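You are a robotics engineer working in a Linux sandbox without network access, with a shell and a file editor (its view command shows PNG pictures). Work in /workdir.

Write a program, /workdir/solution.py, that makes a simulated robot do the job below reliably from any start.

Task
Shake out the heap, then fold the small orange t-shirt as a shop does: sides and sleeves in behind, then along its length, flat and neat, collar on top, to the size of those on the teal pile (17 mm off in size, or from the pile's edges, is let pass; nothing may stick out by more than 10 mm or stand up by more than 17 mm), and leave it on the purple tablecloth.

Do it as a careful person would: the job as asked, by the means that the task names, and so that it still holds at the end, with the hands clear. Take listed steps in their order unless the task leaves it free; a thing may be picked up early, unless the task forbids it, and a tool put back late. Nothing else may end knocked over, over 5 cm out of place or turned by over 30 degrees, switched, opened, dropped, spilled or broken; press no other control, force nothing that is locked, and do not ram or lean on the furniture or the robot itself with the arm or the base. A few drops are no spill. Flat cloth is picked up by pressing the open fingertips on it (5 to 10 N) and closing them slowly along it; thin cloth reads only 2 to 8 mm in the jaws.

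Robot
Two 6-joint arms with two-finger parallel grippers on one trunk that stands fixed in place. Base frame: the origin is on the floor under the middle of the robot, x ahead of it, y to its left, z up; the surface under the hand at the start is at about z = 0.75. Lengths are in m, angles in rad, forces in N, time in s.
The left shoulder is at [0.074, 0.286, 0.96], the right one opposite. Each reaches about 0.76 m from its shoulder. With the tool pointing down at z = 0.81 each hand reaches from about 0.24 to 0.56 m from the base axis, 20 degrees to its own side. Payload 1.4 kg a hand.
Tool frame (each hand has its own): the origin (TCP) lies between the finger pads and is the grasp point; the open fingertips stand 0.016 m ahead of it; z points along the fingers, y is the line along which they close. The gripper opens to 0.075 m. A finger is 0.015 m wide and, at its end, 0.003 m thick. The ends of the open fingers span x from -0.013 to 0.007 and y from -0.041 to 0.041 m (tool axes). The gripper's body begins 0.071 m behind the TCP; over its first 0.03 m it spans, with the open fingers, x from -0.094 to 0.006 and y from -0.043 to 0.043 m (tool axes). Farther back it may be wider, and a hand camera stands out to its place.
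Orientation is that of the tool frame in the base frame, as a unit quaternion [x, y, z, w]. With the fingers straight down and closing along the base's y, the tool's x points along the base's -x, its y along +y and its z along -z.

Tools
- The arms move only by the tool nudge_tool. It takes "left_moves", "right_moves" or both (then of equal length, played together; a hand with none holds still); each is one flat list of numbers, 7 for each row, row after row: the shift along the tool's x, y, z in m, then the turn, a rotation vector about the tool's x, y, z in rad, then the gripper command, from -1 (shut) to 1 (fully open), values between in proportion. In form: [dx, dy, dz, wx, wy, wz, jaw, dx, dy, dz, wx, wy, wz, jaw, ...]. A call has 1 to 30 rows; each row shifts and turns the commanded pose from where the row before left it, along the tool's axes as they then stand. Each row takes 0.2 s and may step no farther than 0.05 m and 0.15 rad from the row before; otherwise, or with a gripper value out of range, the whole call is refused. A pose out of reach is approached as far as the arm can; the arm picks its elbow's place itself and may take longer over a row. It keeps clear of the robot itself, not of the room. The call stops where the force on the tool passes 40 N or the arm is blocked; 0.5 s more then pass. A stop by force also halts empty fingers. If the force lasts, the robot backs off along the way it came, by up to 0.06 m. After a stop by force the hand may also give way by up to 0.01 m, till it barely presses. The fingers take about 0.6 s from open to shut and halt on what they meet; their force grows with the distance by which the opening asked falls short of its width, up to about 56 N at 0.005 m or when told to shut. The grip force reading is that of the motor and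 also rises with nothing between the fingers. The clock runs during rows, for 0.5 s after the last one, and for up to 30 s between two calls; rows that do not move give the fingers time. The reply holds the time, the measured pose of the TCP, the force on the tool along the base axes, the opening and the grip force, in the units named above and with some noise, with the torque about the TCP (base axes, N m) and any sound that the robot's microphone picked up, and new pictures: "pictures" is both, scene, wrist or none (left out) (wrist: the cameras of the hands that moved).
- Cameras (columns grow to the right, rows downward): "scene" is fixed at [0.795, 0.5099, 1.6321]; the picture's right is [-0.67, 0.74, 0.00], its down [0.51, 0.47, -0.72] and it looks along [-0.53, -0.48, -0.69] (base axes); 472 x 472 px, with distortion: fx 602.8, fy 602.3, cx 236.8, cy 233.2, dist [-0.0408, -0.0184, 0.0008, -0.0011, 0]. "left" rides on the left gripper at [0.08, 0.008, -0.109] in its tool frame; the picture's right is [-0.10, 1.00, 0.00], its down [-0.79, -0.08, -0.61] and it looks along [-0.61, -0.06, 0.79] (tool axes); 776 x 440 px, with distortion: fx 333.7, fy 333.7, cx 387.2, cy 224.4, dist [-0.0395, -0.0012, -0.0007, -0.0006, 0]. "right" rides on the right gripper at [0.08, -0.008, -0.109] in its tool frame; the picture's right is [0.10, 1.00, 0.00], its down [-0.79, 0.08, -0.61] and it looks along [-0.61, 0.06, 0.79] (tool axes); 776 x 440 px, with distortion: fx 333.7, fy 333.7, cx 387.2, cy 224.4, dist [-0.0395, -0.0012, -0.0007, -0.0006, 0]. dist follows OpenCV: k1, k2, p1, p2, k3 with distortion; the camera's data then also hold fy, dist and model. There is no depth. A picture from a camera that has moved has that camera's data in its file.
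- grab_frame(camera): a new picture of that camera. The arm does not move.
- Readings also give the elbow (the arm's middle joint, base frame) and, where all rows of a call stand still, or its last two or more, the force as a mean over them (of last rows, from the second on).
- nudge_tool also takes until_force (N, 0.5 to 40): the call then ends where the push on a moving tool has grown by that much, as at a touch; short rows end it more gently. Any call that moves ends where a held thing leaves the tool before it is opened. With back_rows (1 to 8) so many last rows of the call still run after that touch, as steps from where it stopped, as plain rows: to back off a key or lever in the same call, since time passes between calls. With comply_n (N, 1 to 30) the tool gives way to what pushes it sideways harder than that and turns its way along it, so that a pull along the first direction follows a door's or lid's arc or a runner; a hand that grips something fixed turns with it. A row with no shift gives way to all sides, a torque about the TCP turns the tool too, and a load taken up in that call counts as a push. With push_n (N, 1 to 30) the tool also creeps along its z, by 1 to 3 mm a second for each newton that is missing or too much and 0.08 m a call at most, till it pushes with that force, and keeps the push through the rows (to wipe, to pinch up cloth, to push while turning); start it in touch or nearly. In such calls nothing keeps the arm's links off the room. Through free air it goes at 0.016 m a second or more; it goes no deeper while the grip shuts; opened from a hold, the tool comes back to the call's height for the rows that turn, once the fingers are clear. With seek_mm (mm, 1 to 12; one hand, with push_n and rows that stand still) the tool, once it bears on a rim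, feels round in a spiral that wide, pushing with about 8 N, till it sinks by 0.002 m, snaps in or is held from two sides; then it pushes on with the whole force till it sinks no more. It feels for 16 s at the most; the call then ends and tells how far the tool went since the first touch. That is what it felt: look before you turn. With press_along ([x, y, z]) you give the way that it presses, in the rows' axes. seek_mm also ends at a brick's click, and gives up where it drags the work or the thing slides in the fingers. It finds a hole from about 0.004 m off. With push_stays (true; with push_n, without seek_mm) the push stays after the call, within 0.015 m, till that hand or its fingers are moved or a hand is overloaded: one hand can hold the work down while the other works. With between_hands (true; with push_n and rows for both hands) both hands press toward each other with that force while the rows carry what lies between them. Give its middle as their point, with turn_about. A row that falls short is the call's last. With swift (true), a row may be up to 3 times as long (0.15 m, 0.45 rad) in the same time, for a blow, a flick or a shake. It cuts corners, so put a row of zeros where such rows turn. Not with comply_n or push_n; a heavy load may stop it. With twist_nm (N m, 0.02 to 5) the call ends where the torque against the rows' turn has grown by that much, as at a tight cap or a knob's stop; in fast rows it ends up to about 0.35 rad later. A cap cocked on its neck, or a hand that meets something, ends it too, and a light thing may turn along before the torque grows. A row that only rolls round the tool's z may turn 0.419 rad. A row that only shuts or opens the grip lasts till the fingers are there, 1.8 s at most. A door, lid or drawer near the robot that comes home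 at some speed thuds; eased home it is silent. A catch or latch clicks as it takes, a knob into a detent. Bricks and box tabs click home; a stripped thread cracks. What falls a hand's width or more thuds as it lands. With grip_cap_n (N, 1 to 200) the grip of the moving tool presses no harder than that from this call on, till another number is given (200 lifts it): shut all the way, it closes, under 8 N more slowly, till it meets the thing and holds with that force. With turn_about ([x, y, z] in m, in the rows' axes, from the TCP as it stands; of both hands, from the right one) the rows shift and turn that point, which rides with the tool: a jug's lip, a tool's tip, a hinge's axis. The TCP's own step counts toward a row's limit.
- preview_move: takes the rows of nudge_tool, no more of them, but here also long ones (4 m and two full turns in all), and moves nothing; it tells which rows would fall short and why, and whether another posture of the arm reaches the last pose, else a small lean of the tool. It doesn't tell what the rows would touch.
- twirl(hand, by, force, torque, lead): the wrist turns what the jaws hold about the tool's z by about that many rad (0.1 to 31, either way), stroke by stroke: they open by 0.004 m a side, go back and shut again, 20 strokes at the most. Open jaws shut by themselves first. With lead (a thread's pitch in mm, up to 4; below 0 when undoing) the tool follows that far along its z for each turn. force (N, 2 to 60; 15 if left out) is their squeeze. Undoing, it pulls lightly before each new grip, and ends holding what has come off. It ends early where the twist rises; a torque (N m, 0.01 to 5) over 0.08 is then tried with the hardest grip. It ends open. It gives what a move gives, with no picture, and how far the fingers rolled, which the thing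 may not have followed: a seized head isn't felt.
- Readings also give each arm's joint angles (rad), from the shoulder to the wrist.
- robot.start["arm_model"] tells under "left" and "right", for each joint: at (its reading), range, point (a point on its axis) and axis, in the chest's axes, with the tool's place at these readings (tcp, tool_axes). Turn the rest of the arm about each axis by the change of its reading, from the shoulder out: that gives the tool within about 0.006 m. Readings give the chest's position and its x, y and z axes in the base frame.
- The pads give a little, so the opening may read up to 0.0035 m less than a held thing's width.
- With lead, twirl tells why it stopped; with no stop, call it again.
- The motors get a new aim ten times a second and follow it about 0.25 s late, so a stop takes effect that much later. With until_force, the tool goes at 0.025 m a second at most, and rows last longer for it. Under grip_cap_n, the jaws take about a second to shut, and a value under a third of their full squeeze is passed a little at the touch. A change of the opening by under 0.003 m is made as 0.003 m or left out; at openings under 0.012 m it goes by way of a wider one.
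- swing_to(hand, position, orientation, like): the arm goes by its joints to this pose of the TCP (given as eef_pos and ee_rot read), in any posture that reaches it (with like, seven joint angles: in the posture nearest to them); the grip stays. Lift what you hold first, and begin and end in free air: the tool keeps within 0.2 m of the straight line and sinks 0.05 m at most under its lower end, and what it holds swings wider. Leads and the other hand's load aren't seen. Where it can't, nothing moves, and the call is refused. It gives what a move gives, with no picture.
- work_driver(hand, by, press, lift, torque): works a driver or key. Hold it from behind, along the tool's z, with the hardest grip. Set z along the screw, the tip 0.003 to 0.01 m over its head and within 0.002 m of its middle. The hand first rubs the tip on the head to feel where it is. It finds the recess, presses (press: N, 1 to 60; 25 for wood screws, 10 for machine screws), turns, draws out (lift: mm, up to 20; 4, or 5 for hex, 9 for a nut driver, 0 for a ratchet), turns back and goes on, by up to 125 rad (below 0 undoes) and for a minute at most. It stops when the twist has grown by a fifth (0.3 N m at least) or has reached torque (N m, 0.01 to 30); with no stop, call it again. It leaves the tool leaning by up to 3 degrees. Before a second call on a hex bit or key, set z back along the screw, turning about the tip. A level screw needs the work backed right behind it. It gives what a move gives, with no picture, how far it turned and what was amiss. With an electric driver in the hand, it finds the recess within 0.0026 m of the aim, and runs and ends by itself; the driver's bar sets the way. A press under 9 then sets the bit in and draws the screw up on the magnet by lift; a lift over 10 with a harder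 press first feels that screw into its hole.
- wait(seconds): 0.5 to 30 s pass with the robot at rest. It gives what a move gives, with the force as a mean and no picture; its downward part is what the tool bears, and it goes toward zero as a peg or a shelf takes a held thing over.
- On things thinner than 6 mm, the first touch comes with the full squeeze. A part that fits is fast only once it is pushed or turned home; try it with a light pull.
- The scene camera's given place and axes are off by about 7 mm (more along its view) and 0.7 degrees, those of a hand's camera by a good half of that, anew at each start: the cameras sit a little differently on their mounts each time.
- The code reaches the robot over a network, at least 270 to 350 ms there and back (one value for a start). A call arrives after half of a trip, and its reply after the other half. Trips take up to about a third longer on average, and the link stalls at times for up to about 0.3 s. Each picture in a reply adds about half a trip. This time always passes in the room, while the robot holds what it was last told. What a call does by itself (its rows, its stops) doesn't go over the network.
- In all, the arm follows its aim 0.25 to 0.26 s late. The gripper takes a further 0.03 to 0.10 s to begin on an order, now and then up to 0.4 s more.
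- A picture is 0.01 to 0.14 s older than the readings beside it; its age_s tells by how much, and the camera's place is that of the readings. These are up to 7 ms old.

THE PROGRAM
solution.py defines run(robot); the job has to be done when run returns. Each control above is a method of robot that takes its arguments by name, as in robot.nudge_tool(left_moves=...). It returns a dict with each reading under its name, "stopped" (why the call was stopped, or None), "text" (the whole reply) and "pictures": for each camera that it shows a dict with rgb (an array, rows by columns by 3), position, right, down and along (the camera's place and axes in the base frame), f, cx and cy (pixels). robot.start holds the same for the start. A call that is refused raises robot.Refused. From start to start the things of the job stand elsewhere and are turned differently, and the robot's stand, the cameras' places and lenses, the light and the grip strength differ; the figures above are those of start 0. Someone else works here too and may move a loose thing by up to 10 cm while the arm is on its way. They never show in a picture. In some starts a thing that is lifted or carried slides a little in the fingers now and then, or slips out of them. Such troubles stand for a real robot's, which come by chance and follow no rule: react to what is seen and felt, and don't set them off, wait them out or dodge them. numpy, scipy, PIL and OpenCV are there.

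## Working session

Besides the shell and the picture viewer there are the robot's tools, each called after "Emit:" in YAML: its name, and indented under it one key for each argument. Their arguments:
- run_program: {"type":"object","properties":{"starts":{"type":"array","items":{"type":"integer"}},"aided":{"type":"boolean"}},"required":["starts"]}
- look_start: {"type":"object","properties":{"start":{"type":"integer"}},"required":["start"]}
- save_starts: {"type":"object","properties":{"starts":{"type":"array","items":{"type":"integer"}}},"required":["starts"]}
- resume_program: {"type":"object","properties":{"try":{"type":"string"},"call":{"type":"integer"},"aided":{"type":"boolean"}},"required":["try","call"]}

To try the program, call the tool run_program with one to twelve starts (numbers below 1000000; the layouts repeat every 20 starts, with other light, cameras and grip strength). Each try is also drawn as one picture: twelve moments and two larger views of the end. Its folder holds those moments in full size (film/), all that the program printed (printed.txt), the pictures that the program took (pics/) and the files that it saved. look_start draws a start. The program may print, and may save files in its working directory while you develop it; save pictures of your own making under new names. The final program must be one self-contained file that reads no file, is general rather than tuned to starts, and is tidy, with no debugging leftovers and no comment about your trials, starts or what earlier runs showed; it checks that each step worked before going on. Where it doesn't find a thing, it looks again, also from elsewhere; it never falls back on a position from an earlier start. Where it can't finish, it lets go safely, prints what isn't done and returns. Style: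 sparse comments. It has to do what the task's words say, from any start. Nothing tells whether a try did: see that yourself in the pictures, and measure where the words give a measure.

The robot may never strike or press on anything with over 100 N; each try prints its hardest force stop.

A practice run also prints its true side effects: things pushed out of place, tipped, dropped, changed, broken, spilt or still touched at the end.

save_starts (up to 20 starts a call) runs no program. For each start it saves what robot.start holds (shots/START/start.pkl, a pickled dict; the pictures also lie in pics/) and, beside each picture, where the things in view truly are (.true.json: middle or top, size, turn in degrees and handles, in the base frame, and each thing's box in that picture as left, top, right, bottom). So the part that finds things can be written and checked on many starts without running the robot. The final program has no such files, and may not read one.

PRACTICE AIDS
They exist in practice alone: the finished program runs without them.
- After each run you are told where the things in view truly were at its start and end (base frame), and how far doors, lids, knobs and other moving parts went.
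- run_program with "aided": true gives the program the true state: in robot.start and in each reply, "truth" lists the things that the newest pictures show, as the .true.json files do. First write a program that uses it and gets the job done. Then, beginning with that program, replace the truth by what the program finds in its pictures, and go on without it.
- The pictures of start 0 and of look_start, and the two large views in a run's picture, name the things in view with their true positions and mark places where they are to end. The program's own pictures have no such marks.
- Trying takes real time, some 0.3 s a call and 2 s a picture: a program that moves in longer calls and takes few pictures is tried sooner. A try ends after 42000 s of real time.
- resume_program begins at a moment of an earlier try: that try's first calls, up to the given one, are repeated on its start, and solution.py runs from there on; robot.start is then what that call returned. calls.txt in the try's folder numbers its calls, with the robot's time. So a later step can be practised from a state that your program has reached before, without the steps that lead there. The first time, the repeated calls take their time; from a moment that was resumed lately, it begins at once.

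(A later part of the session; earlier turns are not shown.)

```bash
cd /workdir; ls; ls dev runs; wc -l dev/*.py; cat dev/build.sh
```

```text
__pycache__
dev
pics
runs
shots
solution.py
start0
dev:
base0.py
build.sh
devtools.py
e1.py
e2.py
e3.py
e_lib.py
fake.py
kin.py
lib.py
m_cam.py
m_hands.py
m_kin.py
m_map.py
m_open.py
m_rig.py
t1.py
t_cal.py
t_cal2.py
t_kin.py
t_view.py
vis.py

runs:
002_start1
003_start1
004_start1
004_start3
004_start7
004_start9
005_start0
005_start1
005_start10
005_start11
005_start2
005_start3
005_start4
005_start5
005_start6
005_start7
005_start8
005_start9
006_start0
006_start2
006_start5
006_start8
007_start6
   48 dev/base0.py
   59 dev/devtools.py
   74 dev/e1.py
   18 dev/e2.py
   16 dev/e3.py
   27 dev/e_lib.py
   27 dev/fake.py
   37 dev/kin.py
  678 dev/lib.py
  156 dev/m_cam.py
  123 dev/m_hands.py
   94 dev/m_kin.py
   79 dev/m_map.py
   79 dev/m_open.py
  147 dev/m_rig.py
   13 dev/t1.py
   94 dev/t_cal.py
   25 dev/t_cal2.py
   19 dev/t_kin.py
   30 dev/t_view.py
   25 dev/vis.py
 1868 total
#!/bin/bash
cd /workdir/dev; cat m_kin.py m_cam.py m_rig.py m_map.py $(ls m_shape.py 2>/dev/null) m_hands.py m_open.py $(ls m_fold.py 2>/dev/null) > lib.py
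cat lib.py devtools.py $1 > ../solution.py; python3 -m py_compile ../solution.py; date
```

```bash
cd /workdir/dev; cat m_kin.py m_cam.py m_rig.py
```

```text
import itertools

import cv2
import numpy as np
from scipy import ndimage, sparse
from scipy.optimize import least_squares, minimize
from scipy.spatial import cKDTree
from scipy.spatial.transform import Rotation

HANDS = ("left", "right")
SIDE = {"left": 1, "right": -1}
OTHER = {"left": "right", "right": "left"}
DOWN = np.diag([-1.0, 1.0, -1.0])
UP = np.array([0.0, 0.0, 1.0])
TIP = 0.016


def unit(v):
    return np.asarray(v, float) / max(np.linalg.norm(v), 1e-9)


def turn(vector):
    return cv2.Rodrigues(np.asarray(vector, float))[0]


def turn_of(matrix):
    return Rotation.from_matrix(matrix).as_rotvec()


def across(v):
    return np.array([-v[1], v[0]])


def heading(v):
    return np.arctan2(v[1], v[0])


def wrap(angle):
    return (angle + np.pi) % (2 * np.pi) - np.pi


def at(xy, z):
    return np.array([xy[0], xy[1], z], float)


class Arm:
    """Geometry of one arm. Postures are (yaw, shoulder, elbow, pitch, swivel, roll)."""

    def __init__(self, model, chest):
        used = [i for i, axis in enumerate(model["axis"]) if any(axis)]
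        self.used = used
        self.axes = np.array([unit(model["axis"][i]) for i in used])
        self.points = np.array(model["point"])[used] + chest
        self.tcp = np.array(model["tcp"]) + chest
        self.tool = Rotation.from_matrix(np.array(model["tool_axes"]).T).as_matrix()
        self.zero = np.array(model["at"])[used]
        self.limits = np.array(model["range"])[used]
        square = np.array([0, 0, np.pi / 2, 0, np.pi / 2, 0])
        self.tcp, self.tool, self.points, self.axes = self.chain(square)
        self.zero = square
        self.signs = np.sign(self.axes.sum(axis=1))
        wrist = np.array([self.points[4, 0], *self.points[5, 1:]])
        self.wrist_to_tcp = self.tool.T @ (self.tcp - wrist)
        self.links = [complex(*(b - a)[[0, 2]]) for a, b in zip(self.points[:4], [*self.points[1:4], wrist])]
        self.base = self.points[0, :2]

    def chain(self, q):
        rot, shift, points, axes = np.eye(3), np.zeros(3), [], []
        for axis, point, angle in zip(self.axes, self.points, q - self.zero):
            points.append(rot @ point + shift)
            axes.append(rot @ axis)
            rot = rot @ turn(axis * angle)
            shift = points[-1] - rot @ point
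        return rot @ self.tcp + shift, rot @ self.tool, np.array(points), np.array(axes)

    def solve(self, p, rot):
        """The posture for a pose, and how far the elbow then is from straight."""
        wrist = p - rot @ self.wrist_to_tcp
        yaw = heading(wrist[:2] - self.base)
        m = turn(-yaw * UP) @ rot @ self.tool.T
        pitch = np.arctan2(-m[2, 0], m[0, 0])
        hip, upper, fore, hand = self.links
        goal = complex(np.linalg.norm(wrist[:2] - self.base), wrist[2] - self.points[0, 2])
        goal -= hip + hand * np.exp(-1j * pitch)
        cos_bend = (abs(goal) ** 2 - abs(upper) ** 2 - abs(fore) ** 2) / (2 * abs(upper * fore))
        bend = np.arccos(np.clip(cos_bend, -1, 1))
        elbow = bend - np.angle(upper / fore)
        shoulder = np.angle((upper + fore * np.exp(-1j * elbow)) / goal)
        swivel, roll = np.arcsin(np.clip(m[1, 0], -1, 1)), np.arctan2(-m[1, 2], m[1, 1])
        return self.zero + self.signs * [yaw, shoulder, elbow, wrap(pitch - shoulder - elbow), swivel, roll], bend

    def reaches(self, p, rot, margin=0.06):
        q, bend = self.solve(p, rot)
        return bend > 0.2 + 3 * margin and np.all((q > self.limits[:, 0] + margin) & (q < self.limits[:, 1] - margin))


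TABLE = 0.75
SHUT_FINGERS = np.array([[170, 440], [190, 350], [258, 335], [272, 285], [362, 172], [410, 172], [502, 285],
                         [516, 335], [600, 365], [620, 440]])
OPEN_FINGERS = np.array([[170, 440], [110, 350], [160, 280], [282, 160], [490, 160], [620, 280], [680, 345], [620, 440]])


class Flex:
    """How far an arm and its camera truly are from the readings: joint offsets, sag, play and the camera's mount."""

    SPREAD = np.array([0.01] * 3 + [0.04] * 3 + [0.002, 0.003, 0.01, 0.01] + [0.003] * 4 + [0.005] * 3 + [0.003] * 3)

    def __init__(self, arm):
        self.arm = arm
        self.values = np.zeros(len(self.SPREAD))

    def joint_terms(self, q):
        _, rot, points, axes = self.arm.chain(q)
        centres = np.array([points[1:3].mean(0), points[2:4].mean(0), points[4], points[5], points[5] + 0.05 * rot[:, 2]])
        weights = np.outer([12, 9, 4.5, 4, 6], -UP)
        torque = np.array([np.cross(centres[j - 1:] - points[j], weights[j - 1:]).sum(0) @ axes[j] for j in range(1, 5)])
        loaded = np.eye(6)[:, 1:5]
        return np.c_[np.eye(6), loaded * torque, loaded * np.tanh(torque / 0.1)]

    def motion(self, q):
        """Rotation and shift that take what is read at posture q to where it truly is."""
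        p0, rot0 = self.arm.chain(q)[:2]
        p1, rot1 = self.arm.chain(q + self.joint_terms(q) @ self.values[:-6])[:2]
        return rot1 @ rot0.T, p1 - rot1 @ rot0.T @ p0

    def camera(self, q, position, axes):
        tool = self.arm.chain(q)[1]
        rot, shift = self.motion(q)
        return rot @ (position + tool @ self.values[-3:]) + shift, rot @ turn(tool @ self.values[-6:-3]) @ axes

    def camera_slopes(self, q, position):
        _, tool, points, axes = self.arm.chain(q)
        return np.c_[np.c_[axes, np.cross(axes, position - points)].T @ self.joint_terms(q), np.kron(np.eye(2), tool)]


class View:
    """A hand camera's picture with the camera's corrected place."""

    def __init__(self, picture, hand, q, width, flex):
        self.rgb, self.hand, self.q, self.flex = np.asarray(picture["rgb"], np.uint8), hand, q, flex
        self.matrix = np.array([[picture["f"], 0, picture["cx"]], [0, picture.get("fy", picture["f"]), picture["cy"]], [0, 0, 1]])
        self.dist = np.array(picture.get("dist", np.zeros(5)), float)
        axes = np.array([picture["right"], picture["down"], picture["along"]]).T
        self.read = np.array(picture["position"]), Rotation.from_matrix(axes).as_matrix()
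        fingers = SHUT_FINGERS if width < 0.012 else OPEN_FINGERS
        self.free = cv2.fillPoly(np.ones(self.rgb.shape[:2], np.uint8), [fingers], 0)
        self.place(np.zeros(6))

    def place(self, extra):
        position, axes = self.flex.camera(self.q, *self.read)
        self.position, self.axes = position + extra[3:], turn(extra[:3]) @ axes

    def rays(self, pixels):
        flat = cv2.undistortPoints(np.reshape(pixels, (-1, 1, 2)).astype(float), self.matrix, self.dist)[:, 0]
        rays = np.c_[flat, np.ones(len(flat))]
        return rays / np.linalg.norm(rays, axis=1, keepdims=True)

    def pixels(self, points):
        local = (points - self.position) @ self.axes
        x, y = (local[..., i] / np.maximum(local[..., 2], 1e-3) for i in (0, 1))
        r = np.minimum(x * x + y * y, 3.5)
        k1, k2, p1, p2, k3 = self.dist
        gain = 1 + r * (k1 + r * (k2 + r * k3)) + np.clip(2 * (p1 * y + p2 * x), -0.1, 0.1)
        return np.stack([(x * gain + p2 * r) * self.matrix[0, 0] + self.matrix[0, 2],
                         (y * gain + p1 * r) * self.matrix[1, 1] + self.matrix[1, 2]], axis=-1)

    def sample(self, image, points):
        pixels = np.clip(self.pixels(points), -9, 9999).astype(np.float32)
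        return cv2.remap(image.astype(np.float32), pixels, None, cv2.INTER_LINEAR)


def is_purple(rgb):
    r, g, b = np.moveaxis(cv2.GaussianBlur(rgb.astype(np.float32), (0, 0), 1.5) + 2, -1, 0)
    return (b > 1.25 * g) & (r > 0.8 * g) & (r * b > 1.6 * g * g) & (r < 2.2 * g) & (b > 30)


def features(view):
    grey = np.log(view.rgb.mean(axis=2, dtype=np.float32) + 8)
    detail = cv2.GaussianBlur(grey, (0, 0), 0.8) - cv2.GaussianBlur(grey, (0, 0), 10)
    detail /= np.sqrt(cv2.GaussianBlur(detail ** 2, (0, 0), 10)) + 0.004
    sift = cv2.SIFT_create(2000, contrastThreshold=0.02, enable_precise_upscale=True)
    keys, codes = sift.detectAndCompute(np.clip(128 + 45 * detail, 0, 255).astype(np.uint8), view.free)
    pixels = np.array([k.pt for k in keys])
    room = ndimage.distance_transform_edt(is_purple(view.rgb))[tuple(pixels.astype(int).T[::-1])]
    on_table = room > np.array([4 + 1.5 * k.size for k in keys])
    return view.rays(pixels), np.sqrt(codes / codes.sum(axis=1, keepdims=True)), on_table


def match_views(views):
    """Pairs of rays that show the same spot: view numbers, rays, and whether the spot is on the tablecloth."""
    found = [features(view) for view in views]
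    rng, rows = np.random.default_rng(0), []
    for i, j in zip(*np.triu_indices(len(views), 1)):
        (rays_i, codes_i, table_i), (rays_j, codes_j, table_j) = found[i], found[j]
        likeness = codes_i @ codes_j.T
        own, other = np.arange(len(likeness)), likeness.argmax(axis=1)
        best = likeness[own, other]
        mutual = best >= likeness.max(axis=0)[other]
        likeness[own, other] = 0
        own = own[mutual & (1 - best < 0.65 * (1 - likeness.max(axis=1)))]
        if len(own) < 12:
            continue
        a, b = rays_i[own], rays_j[other[own]]
        agree = cv2.findEssentialMat(a[:, :2] / a[:, 2:], b[:, :2] / b[:, 2:], np.eye(3), cv2.RANSAC, 0.999, 0.006)[1]
        if agree is None or agree.sum() < 10:
            continue
        own = rng.permutation(own[agree[:, 0] > 0])
        flat = table_i[own] & table_j[other[own]]
        rows += [(i, j, *rays_i[k], *rays_j[other[k]], kind) for kind in (0, 1) for k in own[flat == kind][:40]]
    rows = np.reshape(rows, (-1, 9))
    return rows[:, :2].astype(int), rows[:, 2:8].reshape(-1, 2, 3), rows[:, 8] > 0


def ray_misses(rays, origins, on_table):
    """In pixels: how far two rays pass each other, and how far from the table top they meet."""
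    a, b, base = rays[:, 0], rays[:, 1], origins[:, 1] - origins[:, 0]
    apart = np.sum(np.cross(a, b) * base, 1) / np.sqrt(np.sum(np.cross(base, a) ** 2 + np.cross(base, b) ** 2, 1) + 1e-5)
    towards = a * ((TABLE - origins[:, 0, 2]) / np.minimum(a[:, 2], -0.1))[:, None] - base
    along = np.cross(np.cross(base, b), b)
    off = np.sum(towards * along, 1) / np.linalg.norm(towards, axis=1) / (np.linalg.norm(along, axis=1) + 0.003)
    return 330 * np.r_[apart, 0.7 * off[on_table]]


def calibrate(views, flex):
    """Fits both arms' Flex so that all views agree; returns the number of spots that then match."""
    pairs, rays, on_table = match_views(views)
    rows = np.r_[pairs, pairs[on_table]]
    size = len(Flex.SPREAD)
    spread = np.r_[Flex.SPREAD, Flex.SPREAD, np.tile([0.0015] * 3 + [0.0005] * 3, len(views))]
    slopes = np.c_[np.zeros((6 * len(views), 2 * size)), np.eye(6 * len(views))]
    for i, view in enumerate(views):
        first = size * HANDS.index(view.hand)
        slopes[6 * i:6 * i + 6, first:first + size] = view.flex.camera_slopes(view.q, view.position)
    values = np.zeros(len(spread))
    for scale in (30, 15, 8, 4, 2, 1.5, 1, 1, 0.7, 0.7, 0.7, 0.7, 0.7):
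        flex["left"].values, flex["right"].values = values[:2 * size].reshape(2, size).copy()
        for view, extra in zip(views, values[2 * size:].reshape(-1, 6)):
            view.place(extra)
        world = np.einsum("nkij,nkj->nki", np.array([v.axes for v in views])[pairs], rays)
        origins = np.array([v.position for v in views])[pairs]
        misses = ray_misses(world, origins, on_table)
        jacobian = np.zeros((len(misses), 6 * len(views)))
        for k, nudge in enumerate(1e-6 * np.eye(6).reshape(6, 2, 3)):
            column = 6 * rows[:, k // 3] + k % 3
            for offset, moved in ((0, (world + np.cross(nudge, world), origins)), (3, (world, origins + nudge))):
                jacobian[np.arange(len(rows)), column + offset] = 1e6 * (ray_misses(*moved, on_table) - misses)
        jacobian = jacobian @ slopes * spread
        weighted = jacobian.T / (1 + (misses / scale) ** 2)
        values -= spread * np.linalg.solve(weighted @ jacobian + np.eye(len(spread)), weighted @ misses + values / spread)
    return int(np.sum(np.abs(misses) < 1.5))


HAND_BALLS = np.array([[0, 0, -0.01, 0.03], [-0.044, 0, -0.09, 0.068], [-0.044, 0, -0.18, 0.055], [0.08, 0, -0.112, 0.03]])
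MOUNT_BOX = np.array([[-0.2, -0.42, 0.84], [0.135, 0.42, 0.91]])


class Setback(Exception):
    """A step did not work; the hands have to let go and look again."""


def grip_frame(yaw, lean=0.0):
    """Fingers down, the hand's camera facing along yaw, the fingertips leaning that way."""
    return turn(yaw * UP) @ turn([0, -lean, 0]) @ DOWN


def jaw_for(width):
    return float(np.clip(2 * width / 0.075 - 1, -1, 1))


def clear_of_mount(p, rot):
    centres = p + HAND_BALLS[:, :3] @ rot.T
    return np.all(np.linalg.norm(centres - np.clip(centres, *MOUNT_BOX), axis=1) > HAND_BALLS[:, 3] + 0.012)


def hands_gap(a, b):
    centres = [p + HAND_BALLS[:, :3] @ rot.T for p, rot in (a, b)]
    return np.min(np.linalg.norm(centres[0][:, None] - centres[1], axis=2) - HAND_BALLS[:, 3] - HAND_BALLS[:, 3:])


def between(a, b, share):
    return a[0] + (b[0] - a[0]) * share, a[1] @ turn(turn_of(a[1].T @ b[1]) * share)


def distance(a, b):
    return np.linalg.norm(a[0] - b[0]), np.arccos(np.clip((np.sum(a[1] * b[1]) - 1) / 2, -1, 1))


class Rig:
    """Moves both arms through true poses in the base frame."""

    def __init__(self, robot):
        self.robot = robot
        self.state = robot.start
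        self.arms = {h: Arm(self.state["arm_model"][h], self.state["chest position"]) for h in HANDS}
        self.flex = {h: Flex(self.arms[h]) for h in HANDS}
        self.jaw = {h: jaw_for(self.width(h)) if self.width(h) > 0.012 else -1.0 for h in HANDS}
        self.aim, self.sent = {}, {}
        self.take_readings(HANDS)

    def reading(self, hand):
        return np.array(self.state[hand + "_eef_pos"]), Rotation.from_quat(self.state[hand + "_ee_rot"]).as_matrix()

    def joints(self, hand):
        return np.array(self.state[hand + "_joint angles"])[self.arms[hand].used]

    def width(self, hand):
        return self.state[hand + "_width"]

    def pose(self, hand):
        (p, rot), (error, shift) = self.reading(hand), self.flex[hand].motion(self.joints(hand))
        return error @ p + shift, error @ rot

    def take_readings(self, hands):
        for hand in hands:
            self.aim[hand], self.sent[hand] = self.pose(hand), self.reading(hand)

    def view(self, hand):
        picture = self.state["pictures"].get(hand) or self.robot.grab_frame(camera=hand)["pictures"][hand]
        return View(picture, hand, self.joints(hand), self.width(hand), self.flex[hand])

    def row(self, hand, p, rot, jaw, longest):
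        self.aim[hand], self.jaw[hand] = (p, rot), jaw
        flex, q = self.flex[hand], self.arms[hand].solve(p, rot)[0]
        error, shift = flex.motion(q - flex.joint_terms(q) @ flex.values[:-6])
        old, new = self.sent[hand], (error.T @ (p - shift), error.T @ rot)
        length, angle = distance(old, new)
        self.sent[hand] = new = between(old, new, min(1, longest / max(length, angle / 3, 1e-9)))
        return [float(x) for x in np.round([*old[1].T @ (new[0] - old[0]), *turn_of(old[1].T @ new[1]), jaw], 6)]

    def play(self, paths, **options):
        """Runs rows of (position, rotation, jaw)."""
        count = max(map(len, paths.values()))
        longest = 0.149 if options.get("swift") else 0.0498
        for first in range(0, count, 30):
            moves = {h + "_moves": [x for i in range(first, min(count, first + 30))
                                    for x in self.row(h, *path[min(i, len(path) - 1)], longest)]
                     for h, path in paths.items()}
            self.state = self.robot.nudge_tool(**moves, **options)
            length, angle = np.max([distance(self.reading(h), self.sent[h]) for h in paths], axis=0)
            trouble = self.state["stopped"] or ("short by" in self.state["text"] and "a pose was out of reach")
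            if not trouble and "push_n" not in options and (length > 0.035 or angle > 0.15):
                trouble = "a hand did not follow"
            if trouble or "push_n" in options:
                self.take_readings(paths)
            if trouble:
                raise Setback(trouble)

    def reachable(self, hand, p, rot):
        """The given rotation, changed just enough for the arm to reach p."""
        arm = self.arms[hand]
        outward = heading(p[:2] - arm.base)
        axis = turn(outward * UP) @ [0, -1, 0]
        for share in np.linspace(0, 1, 11):
            base = between((p, rot), (p, grip_frame(outward)), share)[1]
            for lean in np.radians([*range(0, 130, 2), *range(-2, -40, -2)]):
                if arm.reaches(p, turn(axis * lean) @ base):
                    return turn(axis * lean) @ base
        raise Setback(f"the {hand} hand cannot reach {np.round(p, 2)}")

    def follow(self, tracks, step, jaws=None, **options):
        """Thins out finely sampled poses to rows of at most the given step and runs them."""
        limit = np.array([step, 0.42 if options.get("swift") else 0.14])
        paths = {h: [self.aim[h]] for h in tracks}

        def stride(i):
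            return np.max([distance(track[i], paths[h][-1]) / limit for h, track in tracks.items()])

        count = len(next(iter(tracks.values())))
        for i in range(count):
            if i == count - 1 or stride(i + 1) > 1:
                parts = max(1, int(np.ceil(stride(i))))
                for hand, track in tracks.items():
                    paths[hand] += [between(paths[hand][-1], track[i], (k + 1) / parts) for k in range(parts)]
        jaws = {**self.jaw, **(jaws or {})}
        self.play({h: [(*pose, jaws[h]) for pose in path[1:]] for h, path in paths.items()}, **options)

    def move(self, ways, step=0.048, jaws=None, **options):
        """Straight lines through each hand's waypoints (position, wished rotation), in step with each other."""
        ways = {h: [self.aim[h]] + [(p, self.reachable(h, p, rot)) for p, rot in way] for h, way in ways.items()}
        tracks = {h: [] for h in ways}
        for k in range(1, len(next(iter(ways.values())))):
            span = max(np.dot(distance(way[k - 1], way[k]), [1, 0.3]) for way in ways.values())
            for hand, way in ways.items():
                for share in np.linspace(0, 1, 2 + int(8 * span / step))[1:]:
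                    p, rot = between(way[k - 1], way[k], share)
                    tracks[hand].append((p, rot if self.arms[hand].reaches(p, rot, 0.02) else self.reachable(hand, p, rot)))
        self.follow(tracks, step, jaws, **options)

    def swing(self, postures, jaws=None):
        """Goes by the joints, never lower than the way's lower end."""
        tracks = {}
        for hand, goal in postures.items():
            arm = self.arms[hand]
            track = [arm.chain(q)[:2] for q in np.linspace(arm.solve(*self.aim[hand])[0], goal, 200)]
            floor = min(track[0][0][2], track[-1][0][2])
            tracks[hand] = [(at(p, max(p[2], floor)), rot) for p, rot in track[1:]]
        self.follow(tracks, 0.048, jaws)
```

```bash
cd /workdir/dev; cat m_map.py m_hands.py m_open.py
```

```text
CELL = 0.002
ORIGIN = np.array([0.1, -0.68])
GRID = ORIGIN + CELL * np.moveaxis(np.indices((400, 540)), 0, -1)


def cell_of(xy):
    return (np.asarray(xy)[..., :2] - ORIGIN) / CELL


def lookup(field, xy):
    return ndimage.map_coordinates(field, np.moveaxis(np.atleast_2d(cell_of(xy)), -1, 0), float, order=1, mode="nearest")


def top_down(view, image, height):
    return view.sample(image, np.dstack([GRID, np.full(GRID.shape[:2], TABLE + height)]))


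def disc(radius):
    size = 2 * int(round(radius / CELL)) + 1
    return cv2.getStructuringElement(cv2.MORPH_ELLIPSE, (size, size))


def largest(mask):
    labels, count = ndimage.label(mask)
    return labels == 1 + np.argmax(np.bincount(labels.ravel())[1:]) if count else mask


def outline(mask):
    contours = cv2.findContours(mask.astype(np.uint8), cv2.RETR_EXTERNAL, cv2.CHAIN_APPROX_NONE)[0]
    return ORIGIN + CELL * max(contours, key=len)[:, 0, ::-1]


def is_orange(rgb):
    r, g, b = np.moveaxis(cv2.GaussianBlur(rgb.astype(np.float32), (0, 0), 0.6) + 3, -1, 0)
    core = (r > 1.75 * b) & (g > 1.05 * b) & (r > 1.2 * g)
    return (r > 1.3 * b) & (cv2.dilate(core.astype(np.uint8), np.ones((5, 5))) > 0)


def is_teal(rgb):
    r, g, b = np.moveaxis(cv2.GaussianBlur(rgb.astype(np.float32), (0, 0), 0.6) + 3, -1, 0)
    return (g > 1.2 * r) & (b > 1.1 * r) & (g > 0.78 * b) & (b > 0.7 * g)


def footprint(views, height=0.006):
    """The cells that some view shows as orange and none as bare tablecloth."""
    seen, bare = np.zeros((2, *GRID.shape[:2]), bool)
    for view in views:
        orange = is_orange(view.rgb)
        purple = (cv2.dilate(is_purple(view.rgb).astype(np.uint8), np.ones((7, 7))) > 0) & ~orange
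        seen |= top_down(view, orange * view.free, height) > 0.5
        bare |= top_down(view, purple * view.free, height) > 0.5
    labels, count = ndimage.label(cv2.morphologyEx((seen & ~bare).astype(np.uint8), cv2.MORPH_OPEN, disc(0.002)))
    table = np.zeros(bare.shape, np.uint8)
    if bare.any():
        cv2.fillConvexPoly(table, cv2.convexHull(np.argwhere(bare)[:, ::-1]), 1)
    sizes = np.bincount(labels[cv2.erode(table, disc(0.02)) > 0], minlength=count + 2)[1:]
    if sizes.max() * CELL ** 2 < 0.001:
        raise Setback("the shirt is not in view")
    return ndimage.binary_fill_holes(labels == 1 + sizes.argmax())


class Corner:
    """A tip of the outline, the way it points, and the share of cloth around it."""

    def __init__(self, tip, outward, fullness):
        self.tip, self.outward, self.fullness = tip, outward, fullness


def corners(mask):
    edge = outline(mask)
    fullness = sum(lookup(cv2.filter2D(mask.astype(np.float32), -1, disc(r) / disc(r).sum()), edge) for r in (0.016, 0.036)) / 2
    cloth, found = GRID[mask], []
    for i in np.argsort(fullness):
        if fullness[i] < 0.46 and all(np.linalg.norm(edge[i] - c.tip) > 0.035 for c in found):
            near = cloth[np.linalg.norm(cloth - edge[i], axis=1) < 0.036]
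            found.append(Corner(edge[i], unit(edge[i] - near.mean(axis=0)), fullness[i]))
    return found


OVERVIEW = {"left": np.array([-0.05, -0.05, 0.8, 1.37, 0.65, 1.92]), "right": np.array([-0.42, -0.05, 0.8, 1.37, 0.65, 1.92])}
TOUCH = TABLE + TIP
OPENING = 0.044
BITE = 0.017


class Hands:
    """Looking, pinching, stretching and letting go."""

    def __init__(self, robot):
        self.rig = Rig(robot)
        self.holding = set()

    def calibrate(self):
        rig = self.rig
        views = self.look()
        stations = [((0.42, 0.22, 1.2), -0.9, 0.5), ((0.56, 0.1, 1.0), -0.2, 0.3), ((0.46, 0.2, 0.98), -1.3, -0.1),
                    ((0.3, 0.16, 0.98), -0.6, -0.1), ((0.36, 0.1, 0.97), 0.2, -0.2), ((0.42, 0.12, 0.97), 0.7, -0.1)]
        for (x, y, z), yaw, lean in stations:
            self.go({h: (np.array([x, SIDE[h] * (y + 0.06) - 0.06, z]), grip_frame(SIDE[h] * yaw, lean)) for h in HANDS})
            views += [rig.view(h) for h in HANDS]
        agreeing = calibrate(views, rig.flex)
        note("calibrated", agreeing, rig.flex["left"].values[:6], rig.flex["right"].values[:6])  # DEV
        for hand, arm in rig.arms.items():
            arm.limits = arm.limits + rig.flex[hand].values[:6, None]
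        rig.take_readings(HANDS)
        return views

    def go(self, poses, jaws=None):
        rig = self.rig
        rig.swing({h: rig.arms[h].solve(p, rig.reachable(h, p, rot))[0] for h, (p, rot) in poses.items()}, jaws)

    def look(self, hands=HANDS):
        self.rig.swing({h: OVERVIEW[h] for h in hands}, dict.fromkeys(hands, -1.0))
        return [self.rig.view(h) for h in hands]

    def grips(self, hand, corner, bite=BITE):
        """Ways to take a corner, as (cost, position, rotation), the best first."""
        arm, p = self.rig.arms[hand], at(corner.tip - bite * corner.outward, TOUCH)
        found = []
        for skew in np.radians(np.arange(-170, 181, 10)):
            behind = abs(skew) > np.pi / 2
            for lean in np.radians([0, 10, 20, 30, 38, -10]):
                rot = grip_frame(heading(corner.outward) + skew, lean)
                if all(arm.reaches(p + z * UP, rot, 0.1) and clear_of_mount(p + z * UP, rot) for z in (0, 0.09)):
                    found.append((np.sin(skew) ** 2 * 2 + 0.7 * behind + (lean - 0.45 * behind) ** 2, p, rot))
        return sorted(found, key=lambda grip: grip[0])

    def plan_grips(self, targets):
        options = [self.grips(h, c)[:40] for h, c in targets.items()]
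        for choice in sorted(itertools.product(*options), key=lambda grips: sum(g[0] for g in grips)):
            if len(choice) == 1 or hands_gap(choice[0][1:], choice[1][1:]) > 0.03:
                return sum(g[0] for g in choice), {h: g[1:] for h, g in zip(targets, choice)}
        return np.inf, None

    def take_corners(self, targets, hover=0.08):
        poses = self.plan_grips(targets)[1]
        if poses is None:
            raise Setback("the corner is out of reach")
        self.go({h: (p + hover * UP, rot) for h, (p, rot) in poses.items()}, dict.fromkeys(poses, jaw_for(OPENING)))
        for hand, wanted in targets.items():
            view = self.rig.view(hand)
            near = [c for c in corners(footprint([view]))
                    if np.linalg.norm(c.tip - wanted.tip) < 0.035 and c.outward @ wanted.outward > 0.5]
            draw("hover", [view], [wanted], near)  # DEV
            if not near:
                raise Setback("the corner is no longer where it was seen")
            corner = min(near, key=lambda c: np.linalg.norm(c.tip - wanted.tip) + 0.1 * c.fullness)
            poses[hand] = at(corner.tip - BITE * corner.outward, TOUCH), poses[hand][1]
        self.pinch(poses)

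    def pinch(self, poses, opening=OPENING, lift=0.04):
        rig = self.rig
        rig.move({h: [(p + 0.04 * UP, rot), (p + 0.003 * UP, rot)] for h, (p, rot) in poses.items()}, 0.025,
                 dict.fromkeys(poses, jaw_for(opening)))
        widths = [opening] * 3 + list(np.linspace(opening, 0, 7))
        self.holding |= set(poses)
        rig.play({h: [(rig.aim[h][0] - 2e-4 * (i + 1) * UP, rig.aim[h][1], jaw_for(w)) for i, w in enumerate(widths)]
                  for h in poses}, push_n=6)
        rig.move({h: [(p + lift * UP, rot)] for h, (p, rot) in poses.items()}, 0.02)
        rig.take_readings(poses)
        self.check_hold()

    def check_hold(self):
        for hand in self.holding:
            if self.rig.width(hand) < 0.0007:
                raise Setback(f"the {hand} hand has lost the cloth")

    def carry(self, ways, step=0.048):
        self.rig.move(ways, step)
        self.check_hold()

    def shake(self, depth):
        rig = self.rig
        rig.play({h: [(rig.aim[h][0] - d * UP, rig.aim[h][1], -1.0) for d in [depth, 0] * 3] for h in self.holding}, swift=True)
        self.check_hold()

    def span(self):
        return np.linalg.norm(self.rig.pose("left")[0] - self.rig.pose("right")[0])

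    def stretch(self):
        """Draws the hands apart until the cloth holds them back; returns their distance."""
        rig = self.rig
        line = unit(rig.aim["left"][0] - rig.aim["right"][0])
        while self.span() < 0.56:
            self.carry({h: [(rig.aim[h][0] + SIDE[h] * 0.016 * line, rig.aim[h][1])] for h in HANDS})
            lag = np.linalg.norm(rig.aim["left"][0] - rig.aim["right"][0]) - self.span()
            pull = np.subtract(rig.state["right_wrist_force"], rig.state["left_wrist_force"]) @ line / 2
            note("  stretch", round(self.span(), 3), round(lag, 3), round(pull, 1))  # DEV
            if lag > 0.02 and pull > 2.5:
                break
        return self.span()

    def let_go(self, hands=HANDS):
        rig = self.rig
        hands = [h for h in hands if h in self.holding]
        self.holding -= set(hands)
        if hands:
            away = {h: -0.03 * unit(at(rig.aim[h][1][:, 0], 0)) for h in hands}
            rig.play({h: [(*rig.aim[h], jaw_for(OPENING))] for h in hands})
            rig.move({h: [(at(rig.aim[h][0] + away[h], max(rig.aim[h][0][2] + 0.04, TABLE + 0.12)), rig.aim[h][1])] for h in hands})


class Opener(Hands):
    """Gets the shirt from a heap to lying open."""

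    def facing_out(self, hand, xy, z):
        return at(xy, z), grip_frame(heading(np.subtract(xy[:2], self.rig.arms[hand].base)))

    def take_any_corner(self, mask):
        middle = GRID[mask].mean(axis=0)
        rated = [(c.fullness - np.linalg.norm(c.tip - middle) + 0.1 * self.plan_grips({h: c})[0], h, c)
                 for c in corners(mask)[:8] for h in HANDS]
        _, hand, corner = min(rated, key=lambda r: r[0])
        self.take_corners({hand: corner}, hover=0.12)
        return hand

    def hang_out(self, hand):
        """Shakes the shirt out from one hand and trails it onto the table; returns its tail and length."""
        top, end = {"left": ((0.44, -0.14), (0.29, 0.2)), "right": ((0.43, 0.07), (0.29, -0.3))}[hand]
        self.carry({hand: [self.facing_out(hand, self.rig.aim[hand][0], 1.08), self.facing_out(hand, top, 1.3)]})
        self.shake(0.08)
        self.carry({hand: [self.facing_out(hand, top, 1.26), (at(end, 0.88), grip_frame(SIDE[hand] * 0.9))]}, 0.04)
        views = self.look([OTHER[hand]])
        along = unit(np.subtract(top, end))
        tail = max(corners(footprint(views)), key=lambda c: (c.tip - end) @ along - 0.25 * c.fullness)
        draw("tail", views, corners(footprint(views)), [tail])  # DEV
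        return tail, np.hypot(np.linalg.norm(tail.tip - end), 0.88 - TOUCH)

    def take_ends(self, mask):
        """Hands the shirt from tail to tail until it is held by two points that lie farthest apart."""
        hand = self.take_any_corner(mask)
        for turn_no in range(5):
            self.rig.swing({OTHER[hand]: np.r_[-0.85, OVERVIEW[hand][1:]]})
            tail, length = self.hang_out(hand)
            note("hang", hand, round(length, 3), "w", self.rig.width(hand), "full", round(tail.fullness, 2))  # DEV
            self.take_corners({OTHER[hand]: tail})
            if turn_no and length > 0.43 or turn_no == 4:
                return hand
            self.let_go([hand])
            hand = OTHER[hand]

    def pair(self, stations, span, splay, facing=0.0):
        sideways = turn(facing * UP)[:, 1]
        return {h: [(np.array(p) + SIDE[h] * span / 2 * sideways, grip_frame(facing + SIDE[h] * splay)) for p in stations]
                for h in HANDS}

    def spread(self, away=False):
        wide = self.span() > 0.37
        splay, y = (1.1, -0.13) if wide else (0.5, -0.17)
        self.carry(self.pair([(0.4, y, 1.02)], min(self.span(), 0.42), splay))
        span = self.stretch() - 0.005
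        note("span", span)  # DEV
        high = 1.11 if span > 0.43 else 1.22
        if away:
            self.carry(self.pair([(0.32, y, high + 0.03)], span, splay))
            self.shake(0.06)
            self.carry(self.pair([(0.22, y, high)], span, splay), 0.03)
            self.carry(self.pair([(0.26, y, 1.13), (0.58, y - 0.03, 0.83), (0.62, y - 0.03, 0.82)], span, 0), 0.035)
        else:
            self.carry(self.pair([(0.6, y - 0.02, high + 0.03)], span, splay / 2))
            self.shake(0.06)
            self.carry(self.pair([(0.6, y - 0.02, high - 0.04), (0.29, y, 0.83), (0.255, y, 0.79)], span, splay), 0.035)
        ends = {h: self.rig.pose(h)[0][:2] for h in HANDS}
        self.let_go()
        return ends

    def take_neighbours(self, mask, ends, clean):
        """Takes the tip that hung lowest between the last two grips, and one of those."""
        tips = corners(mask)
        normal = unit(across(ends["left"] - ends["right"]))
        rated = []
        for apex in sorted(tips, key=lambda c: 0.4 * c.fullness - abs((c.tip - ends["left"]) @ normal))[:2]:
            for side in HANDS:
                end = min(tips, key=lambda c: np.linalg.norm(c.tip - ends[side]) + 0.2 * c.fullness)
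                merit = 0.4 * (apex.fullness + end.fullness) - abs((apex.tip - ends["left"]) @ normal)
                merit += 0.03 * (side != clean) + 0.04 * (np.linalg.norm(apex.tip - end.tip) > 0.37)
                targets = {side: end, OTHER[side]: apex}
                rated.append((merit + 0.03 * self.plan_grips(targets)[0], targets))
        self.take_corners(min(rated, key=lambda r: r[0])[1])
```

```bash
cd /workdir/dev; cat devtools.py e3.py fake.py t1.py vis.py
```

```text
import os, pickle, time, traceback, json
np.set_printoptions(precision=3, suppress=True, linewidth=200)
_LOG = open('log.txt', 'a', buffering=1)
def log(*a): print(*a, file=_LOG)
class Spy:
    def __init__(s, robot):
        s.r = robot; s.start = dict(robot.start); s.Refused = robot.Refused; s.n = 0; s.t0 = time.time(); s.rec = []; s.shirt = None; s.tag = ''
        if 'arm_model' not in s.start:
            s.start['arm_model'] = pickle.load(open('/workdir/shots/0/start.pkl', 'rb'))['arm_model']
        s.see(s.start)
    def see(s, r):
        for t in r.get('truth') or []:
            if 'orange' in t['name']: s.shirt = t; return t
    def __getattr__(s, name):
        def f(**k):
            r = getattr(s.r, name)(**k); s.n += 1; t = s.see(r)
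            o = f"#{s.n} [{time.time()-s.t0:5.0f}|{r.get('time',0):6.1f}] {name[:5]} {s.tag} " + ' '.join(f"{a}={len(b)//7 if a.endswith('moves') else b}" for a, b in k.items())
            for h in HANDS:
                if h + '_moves' in k and h + '_eef_pos' in r: o += f" | {h[0]} {np.array(r[h+'_eef_pos'])} F={r[h+'_wrist_force']} w={r[h+'_width']*1000:.1f} g={r[h+'_grip_force']}"
            extra = [l for l in r['text'].split('\n') if not l.startswith(('left_', 'right_', 'chest', 'time', 'left joints', 'right joints'))]
            log(o, *extra)
            if t and name == 'grab_frame': log('      truth', t['own_corners'], t.get('neck'), t['lies_open'], t['top_z'])
            s.rec.append((s.n, name, k, s.tag, {a: ({c: {x: y for x, y in p.items() if x != 'rgb'} for c, p in b.items()} if a == 'pictures' else b) for a, b in r.items()}))
            return r
        return f
    def save(s): pickle.dump(s.rec, open('rec.pkl', 'wb'))
def layout(robot):
    p = (robot.start['pictures'].get('scene') or robot.grab_frame(camera='scene')['pictures']['scene'])['position']
    return int(np.argmin([np.linalg.norm(p - json.load(open(f'/workdir/shots/{i}/pics/000_scene.json'))['position']) for i in range(20)]))
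cv2.setNumThreads(1)
note = log
SPY = []; _DN = [0]
def draw(tag, views, a=(), b=(), polys=()):
    _DN[0] += 1; name = f'd{_DN[0]:02d}_{tag}'; t = SPY[0].shirt if SPY else None
    if 'hover' not in tag: pickle.dump(([dict(v.__dict__, flex=None, free=np.packbits(v.free), rgb=cv2.imencode('.png', v.rgb)[1]) for v in views], t, SPY[0].n), open(name + '.pkl', 'wb'))
    im = top_down(views[0], views[0].rgb, 0.006).astype(np.uint8)
    px = lambda p: tuple(int(round(x)) for x in cell_of(np.array(p))[::-1])
    for cs, col in ((a, (255, 255, 255)), (b, (0, 255, 0))):
        for c in cs: cv2.line(im, px(c.tip), px(c.tip + 0.025 * c.outward), col)
    for P in polys: cv2.polylines(im, [np.array([px(p) for p in P])], True, (0, 255, 255))
    im = np.ascontiguousarray(im[::-1, ::-1])
    if t:
        for k, p in zip('ABSTn', t['own_corners'] + [t['neck']]):
            u, v = px(p); cv2.putText(im, k, (im.shape[1] - u - 4, im.shape[0] - v + 4), 0, 0.4, (0, 0, 0))
    cv2.putText(im, f'{os.path.basename(os.getcwd())} {name} #{SPY[0].n}', (60, 70), 0, 0.5, (255, 255, 255))
    cv2.imwrite(name + '.png', im[..., ::-1]); log('   ->', name)
def dev_run(robot, body):
    k = layout(robot) if robot.start['time'] == 0 else -1
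    robot = Spy(robot); SPY.append(robot); log(os.getcwd(), k)
    try: body(robot, k)
    except Exception: log(traceback.format_exc())
    finally: robot.save(); log('END cpu', round(time.process_time()))
def save_cal(w): pickle.dump({h: w.rig.flex[h].values for h in HANDS}, open('cal.pkl', 'wb'))
def load_cal(w, run):
    for h, v in pickle.load(open(f'/workdir/runs/{run}/cal.pkl', 'rb')).items():
        w.rig.flex[h].values = v; w.rig.arms[h].limits = w.rig.arms[h].limits + v[:6, None]
    w.rig.take_readings(HANDS); save_cal(w)
def body(robot,k):
    w=Opener(robot); v=w.calibrate(); save_cal(w); draw('cal',v)
    ends=None; n=0
    for i in range(6):
        try:
            w.let_go()
            views=w.look(); mask=footprint(views); draw('look',views,corners(mask)); note('area',mask.sum()*CELL**2,robot.shirt['lies_open'])
            if robot.shirt['lies_open']>0.8 or w.rig.state['time']>290: break
            if ends is None:
                clean=w.take_ends(mask); ends=w.spread(); n=0
            else:
                e,ends=ends,None
                w.take_neighbours(mask,e,clean); ends=w.spread(away=k%2==0); n+=1
                if n==2: ends=None
        except Setback as e: note('SETBACK',e)
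def run(robot): dev_run(robot,body)
# kinematic stand-in for the robot, to catch refused rows and unreachable poses offline
import pickle,numpy as np
from scipy.spatial.transform import Rotation as Rot
import lib
lib.note=lambda *a:None; lib.draw=lambda *a,**k:None
class Fake:
    Refused=ValueError
    def __init__(s,n=0,verbose=True):
        s.start=pickle.load(open(f'/workdir/shots/{n}/start.pkl','rb')); s.s=dict(s.start); s.v=verbose
        s.arms={h:lib.Arm(s.start['arm_model'][h],s.start['chest position']) for h in lib.HANDS}
    def grab_frame(s,camera): return s.start
    def nudge_tool(s,**k):
        d=dict(s.s); P={h:(np.array(d[h+'_eef_pos']),Rot.from_quat(d[h+'_ee_rot']).as_matrix()) for h in lib.HANDS}
        rows={h:np.reshape(k[h+'_moves'],(-1,7)) for h in lib.HANDS if h+'_moves' in k}; n=len(list(rows.values())[0]); m=3 if k.get('swift') else 1; warn=set(); gap=1; cam=1
        for i in range(n):
            for h,r in rows.items():
                r=r[i]; assert np.linalg.norm(r[:3])<=0.05*m and np.linalg.norm(r[3:6])<=0.15*m and abs(r[6])<=1
                p,R=P[h]; P[h]=p,R=p+R@r[:3],R@lib.turn(r[3:6]); d[h+'_width']=max(0.002,(r[6]+1)*0.0375)
                if not s.arms[h].reaches(p,R,0): warn.add(h+' REACH')
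                if not lib.clear_of_mount(p,R): warn.add(h+' MOUNT')
                cam=min(cam,(p+R@[0.08,0,-0.109])[2]-0.75)
            gap=min(gap,lib.hands_gap(P['left'],P['right']))
        for h in rows:
            p,R=P[h]; d[h+'_eef_pos']=p; d[h+'_ee_rot']=Rot.from_matrix(R).as_quat(); d[h+'_joint angles']=np.insert(s.arms[h].solve(p,R)[0],2,0)
        d['time']+=n*0.2+0.9; s.s=d
        if s.v or warn or gap<0.02 or cam<0.04: print(n,*[f"{h[0]}{P[h][0].round(2)} z{P[h][1][:,2].round(1)} x{P[h][1][:,0].round(1)}" for h in rows],'gap %.2f cam %.2f'%(gap,cam),*warn)
        return d
from fake import *
from lib import *
import time
np.set_printoptions(suppress=True)
lib.calibrate=lambda *a:0
w=Opener(Fake()); w.calibrate(); w.look()
m=np.zeros(GRID.shape[:2],np.uint8); cv2.fillPoly(m,[cell_of([[0.3,0.1],[0.45,0.12],[0.42,-0.1]])[:,::-1].astype(int)],1); lib.footprint=lambda *a:m>0
for h in HANDS:
    print('--',h); w.look(); w.take_corners({h:corners(m>0)[0]}); w.rig.swing({OTHER[h]: np.r_[-0.85, OVERVIEW[h][1:]]}); t,l=w.hang_out(h); w.take_corners({OTHER[h]:t})
    print('spread'); w.stretch=lambda:0.46; w.spread()
for away in (0,1):
    print('away',away); w.go(dict(left=(np.array([0.27,0.1,0.8]),grip_frame(1.0)),right=(np.array([0.5,-0.1,0.8]),grip_frame(0)))); w.holding=set(HANDS); w.stretch=lambda:0.26; w.spread(away); w.look()
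print(time.process_time())
import numpy as np, cv2, json, pickle
from PIL import Image
def load(path):
    c=json.load(open(path.replace('.png','.json'))); c={k:(np.array(v) if isinstance(v,list) else v) for k,v in c.items()}
    c['rgb']=np.array(Image.open(path).convert('RGB')); return c
def project(c,P):
    q=(np.asarray(P)-c['position'])@np.array([c['right'],c['down'],c['along']]).T
    z=np.maximum(q[...,2],1e-3); x=q[...,0]/z;y=q[...,1]/z; r=np.minimum(x*x+y*y,3.5)
    k1,k2,p1,p2,k3=c['dist']; g=1+k1*r+k2*r*r
    return np.stack([c['f']*(x*g+2*p1*x*y+p2*(r+2*x*x))+c['cx'],c['fy']*(y*g+p1*(r+2*y*y)+2*p2*x*y)+c['cy']],-1)
def ortho(c,z=0.75,res=0.0015,x=(0.1,1.0),y=(-0.8,0.45)):
    X,Y=np.meshgrid(np.arange(x[1],x[0],-res),np.arange(y[1],y[0],-res),indexing='ij')
    uv=project(c,np.stack([X,Y,np.full_like(X,z)],-1)).astype(np.float32)
    im=cv2.remap(c['rgb'],uv[...,0],uv[...,1],cv2.INTER_CUBIC)
    for gx in np.arange(np.ceil(x[0]*10)/10,x[1],0.1):
        for gy in np.arange(np.ceil(y[0]*10)/10,y[1],0.1):
            p=(int((y[1]-gy)/res),int((x[1]-gx)/res)); cv2.circle(im,p,1,(255,255,255),-1)
            if abs(gy)<1e-3 or abs(gx-0.2)<1e-3: cv2.putText(im,f'{gx if abs(gy)<1e-3 else gy:.1f}',p,0,0.35,(255,255,0))
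    return im
def tile(ims,n,path,scale=1):
    h=max(i.shape[0] for i in ims);w=max(i.shape[1] for i in ims); m=(len(ims)+n-1)//n
    o=np.zeros((h*m,w*n,3),np.uint8)
    for k,i in enumerate(ims): o[k//n*h:k//n*h+i.shape[0],k%n*w:k%n*w+i.shape[1]]=i
    if scale!=1:o=cv2.resize(o,None,fx=scale,fy=scale,interpolation=cv2.INTER_AREA if scale<1 else cv2.INTER_CUBIC)
    Image.fromarray(o).save(path)
```

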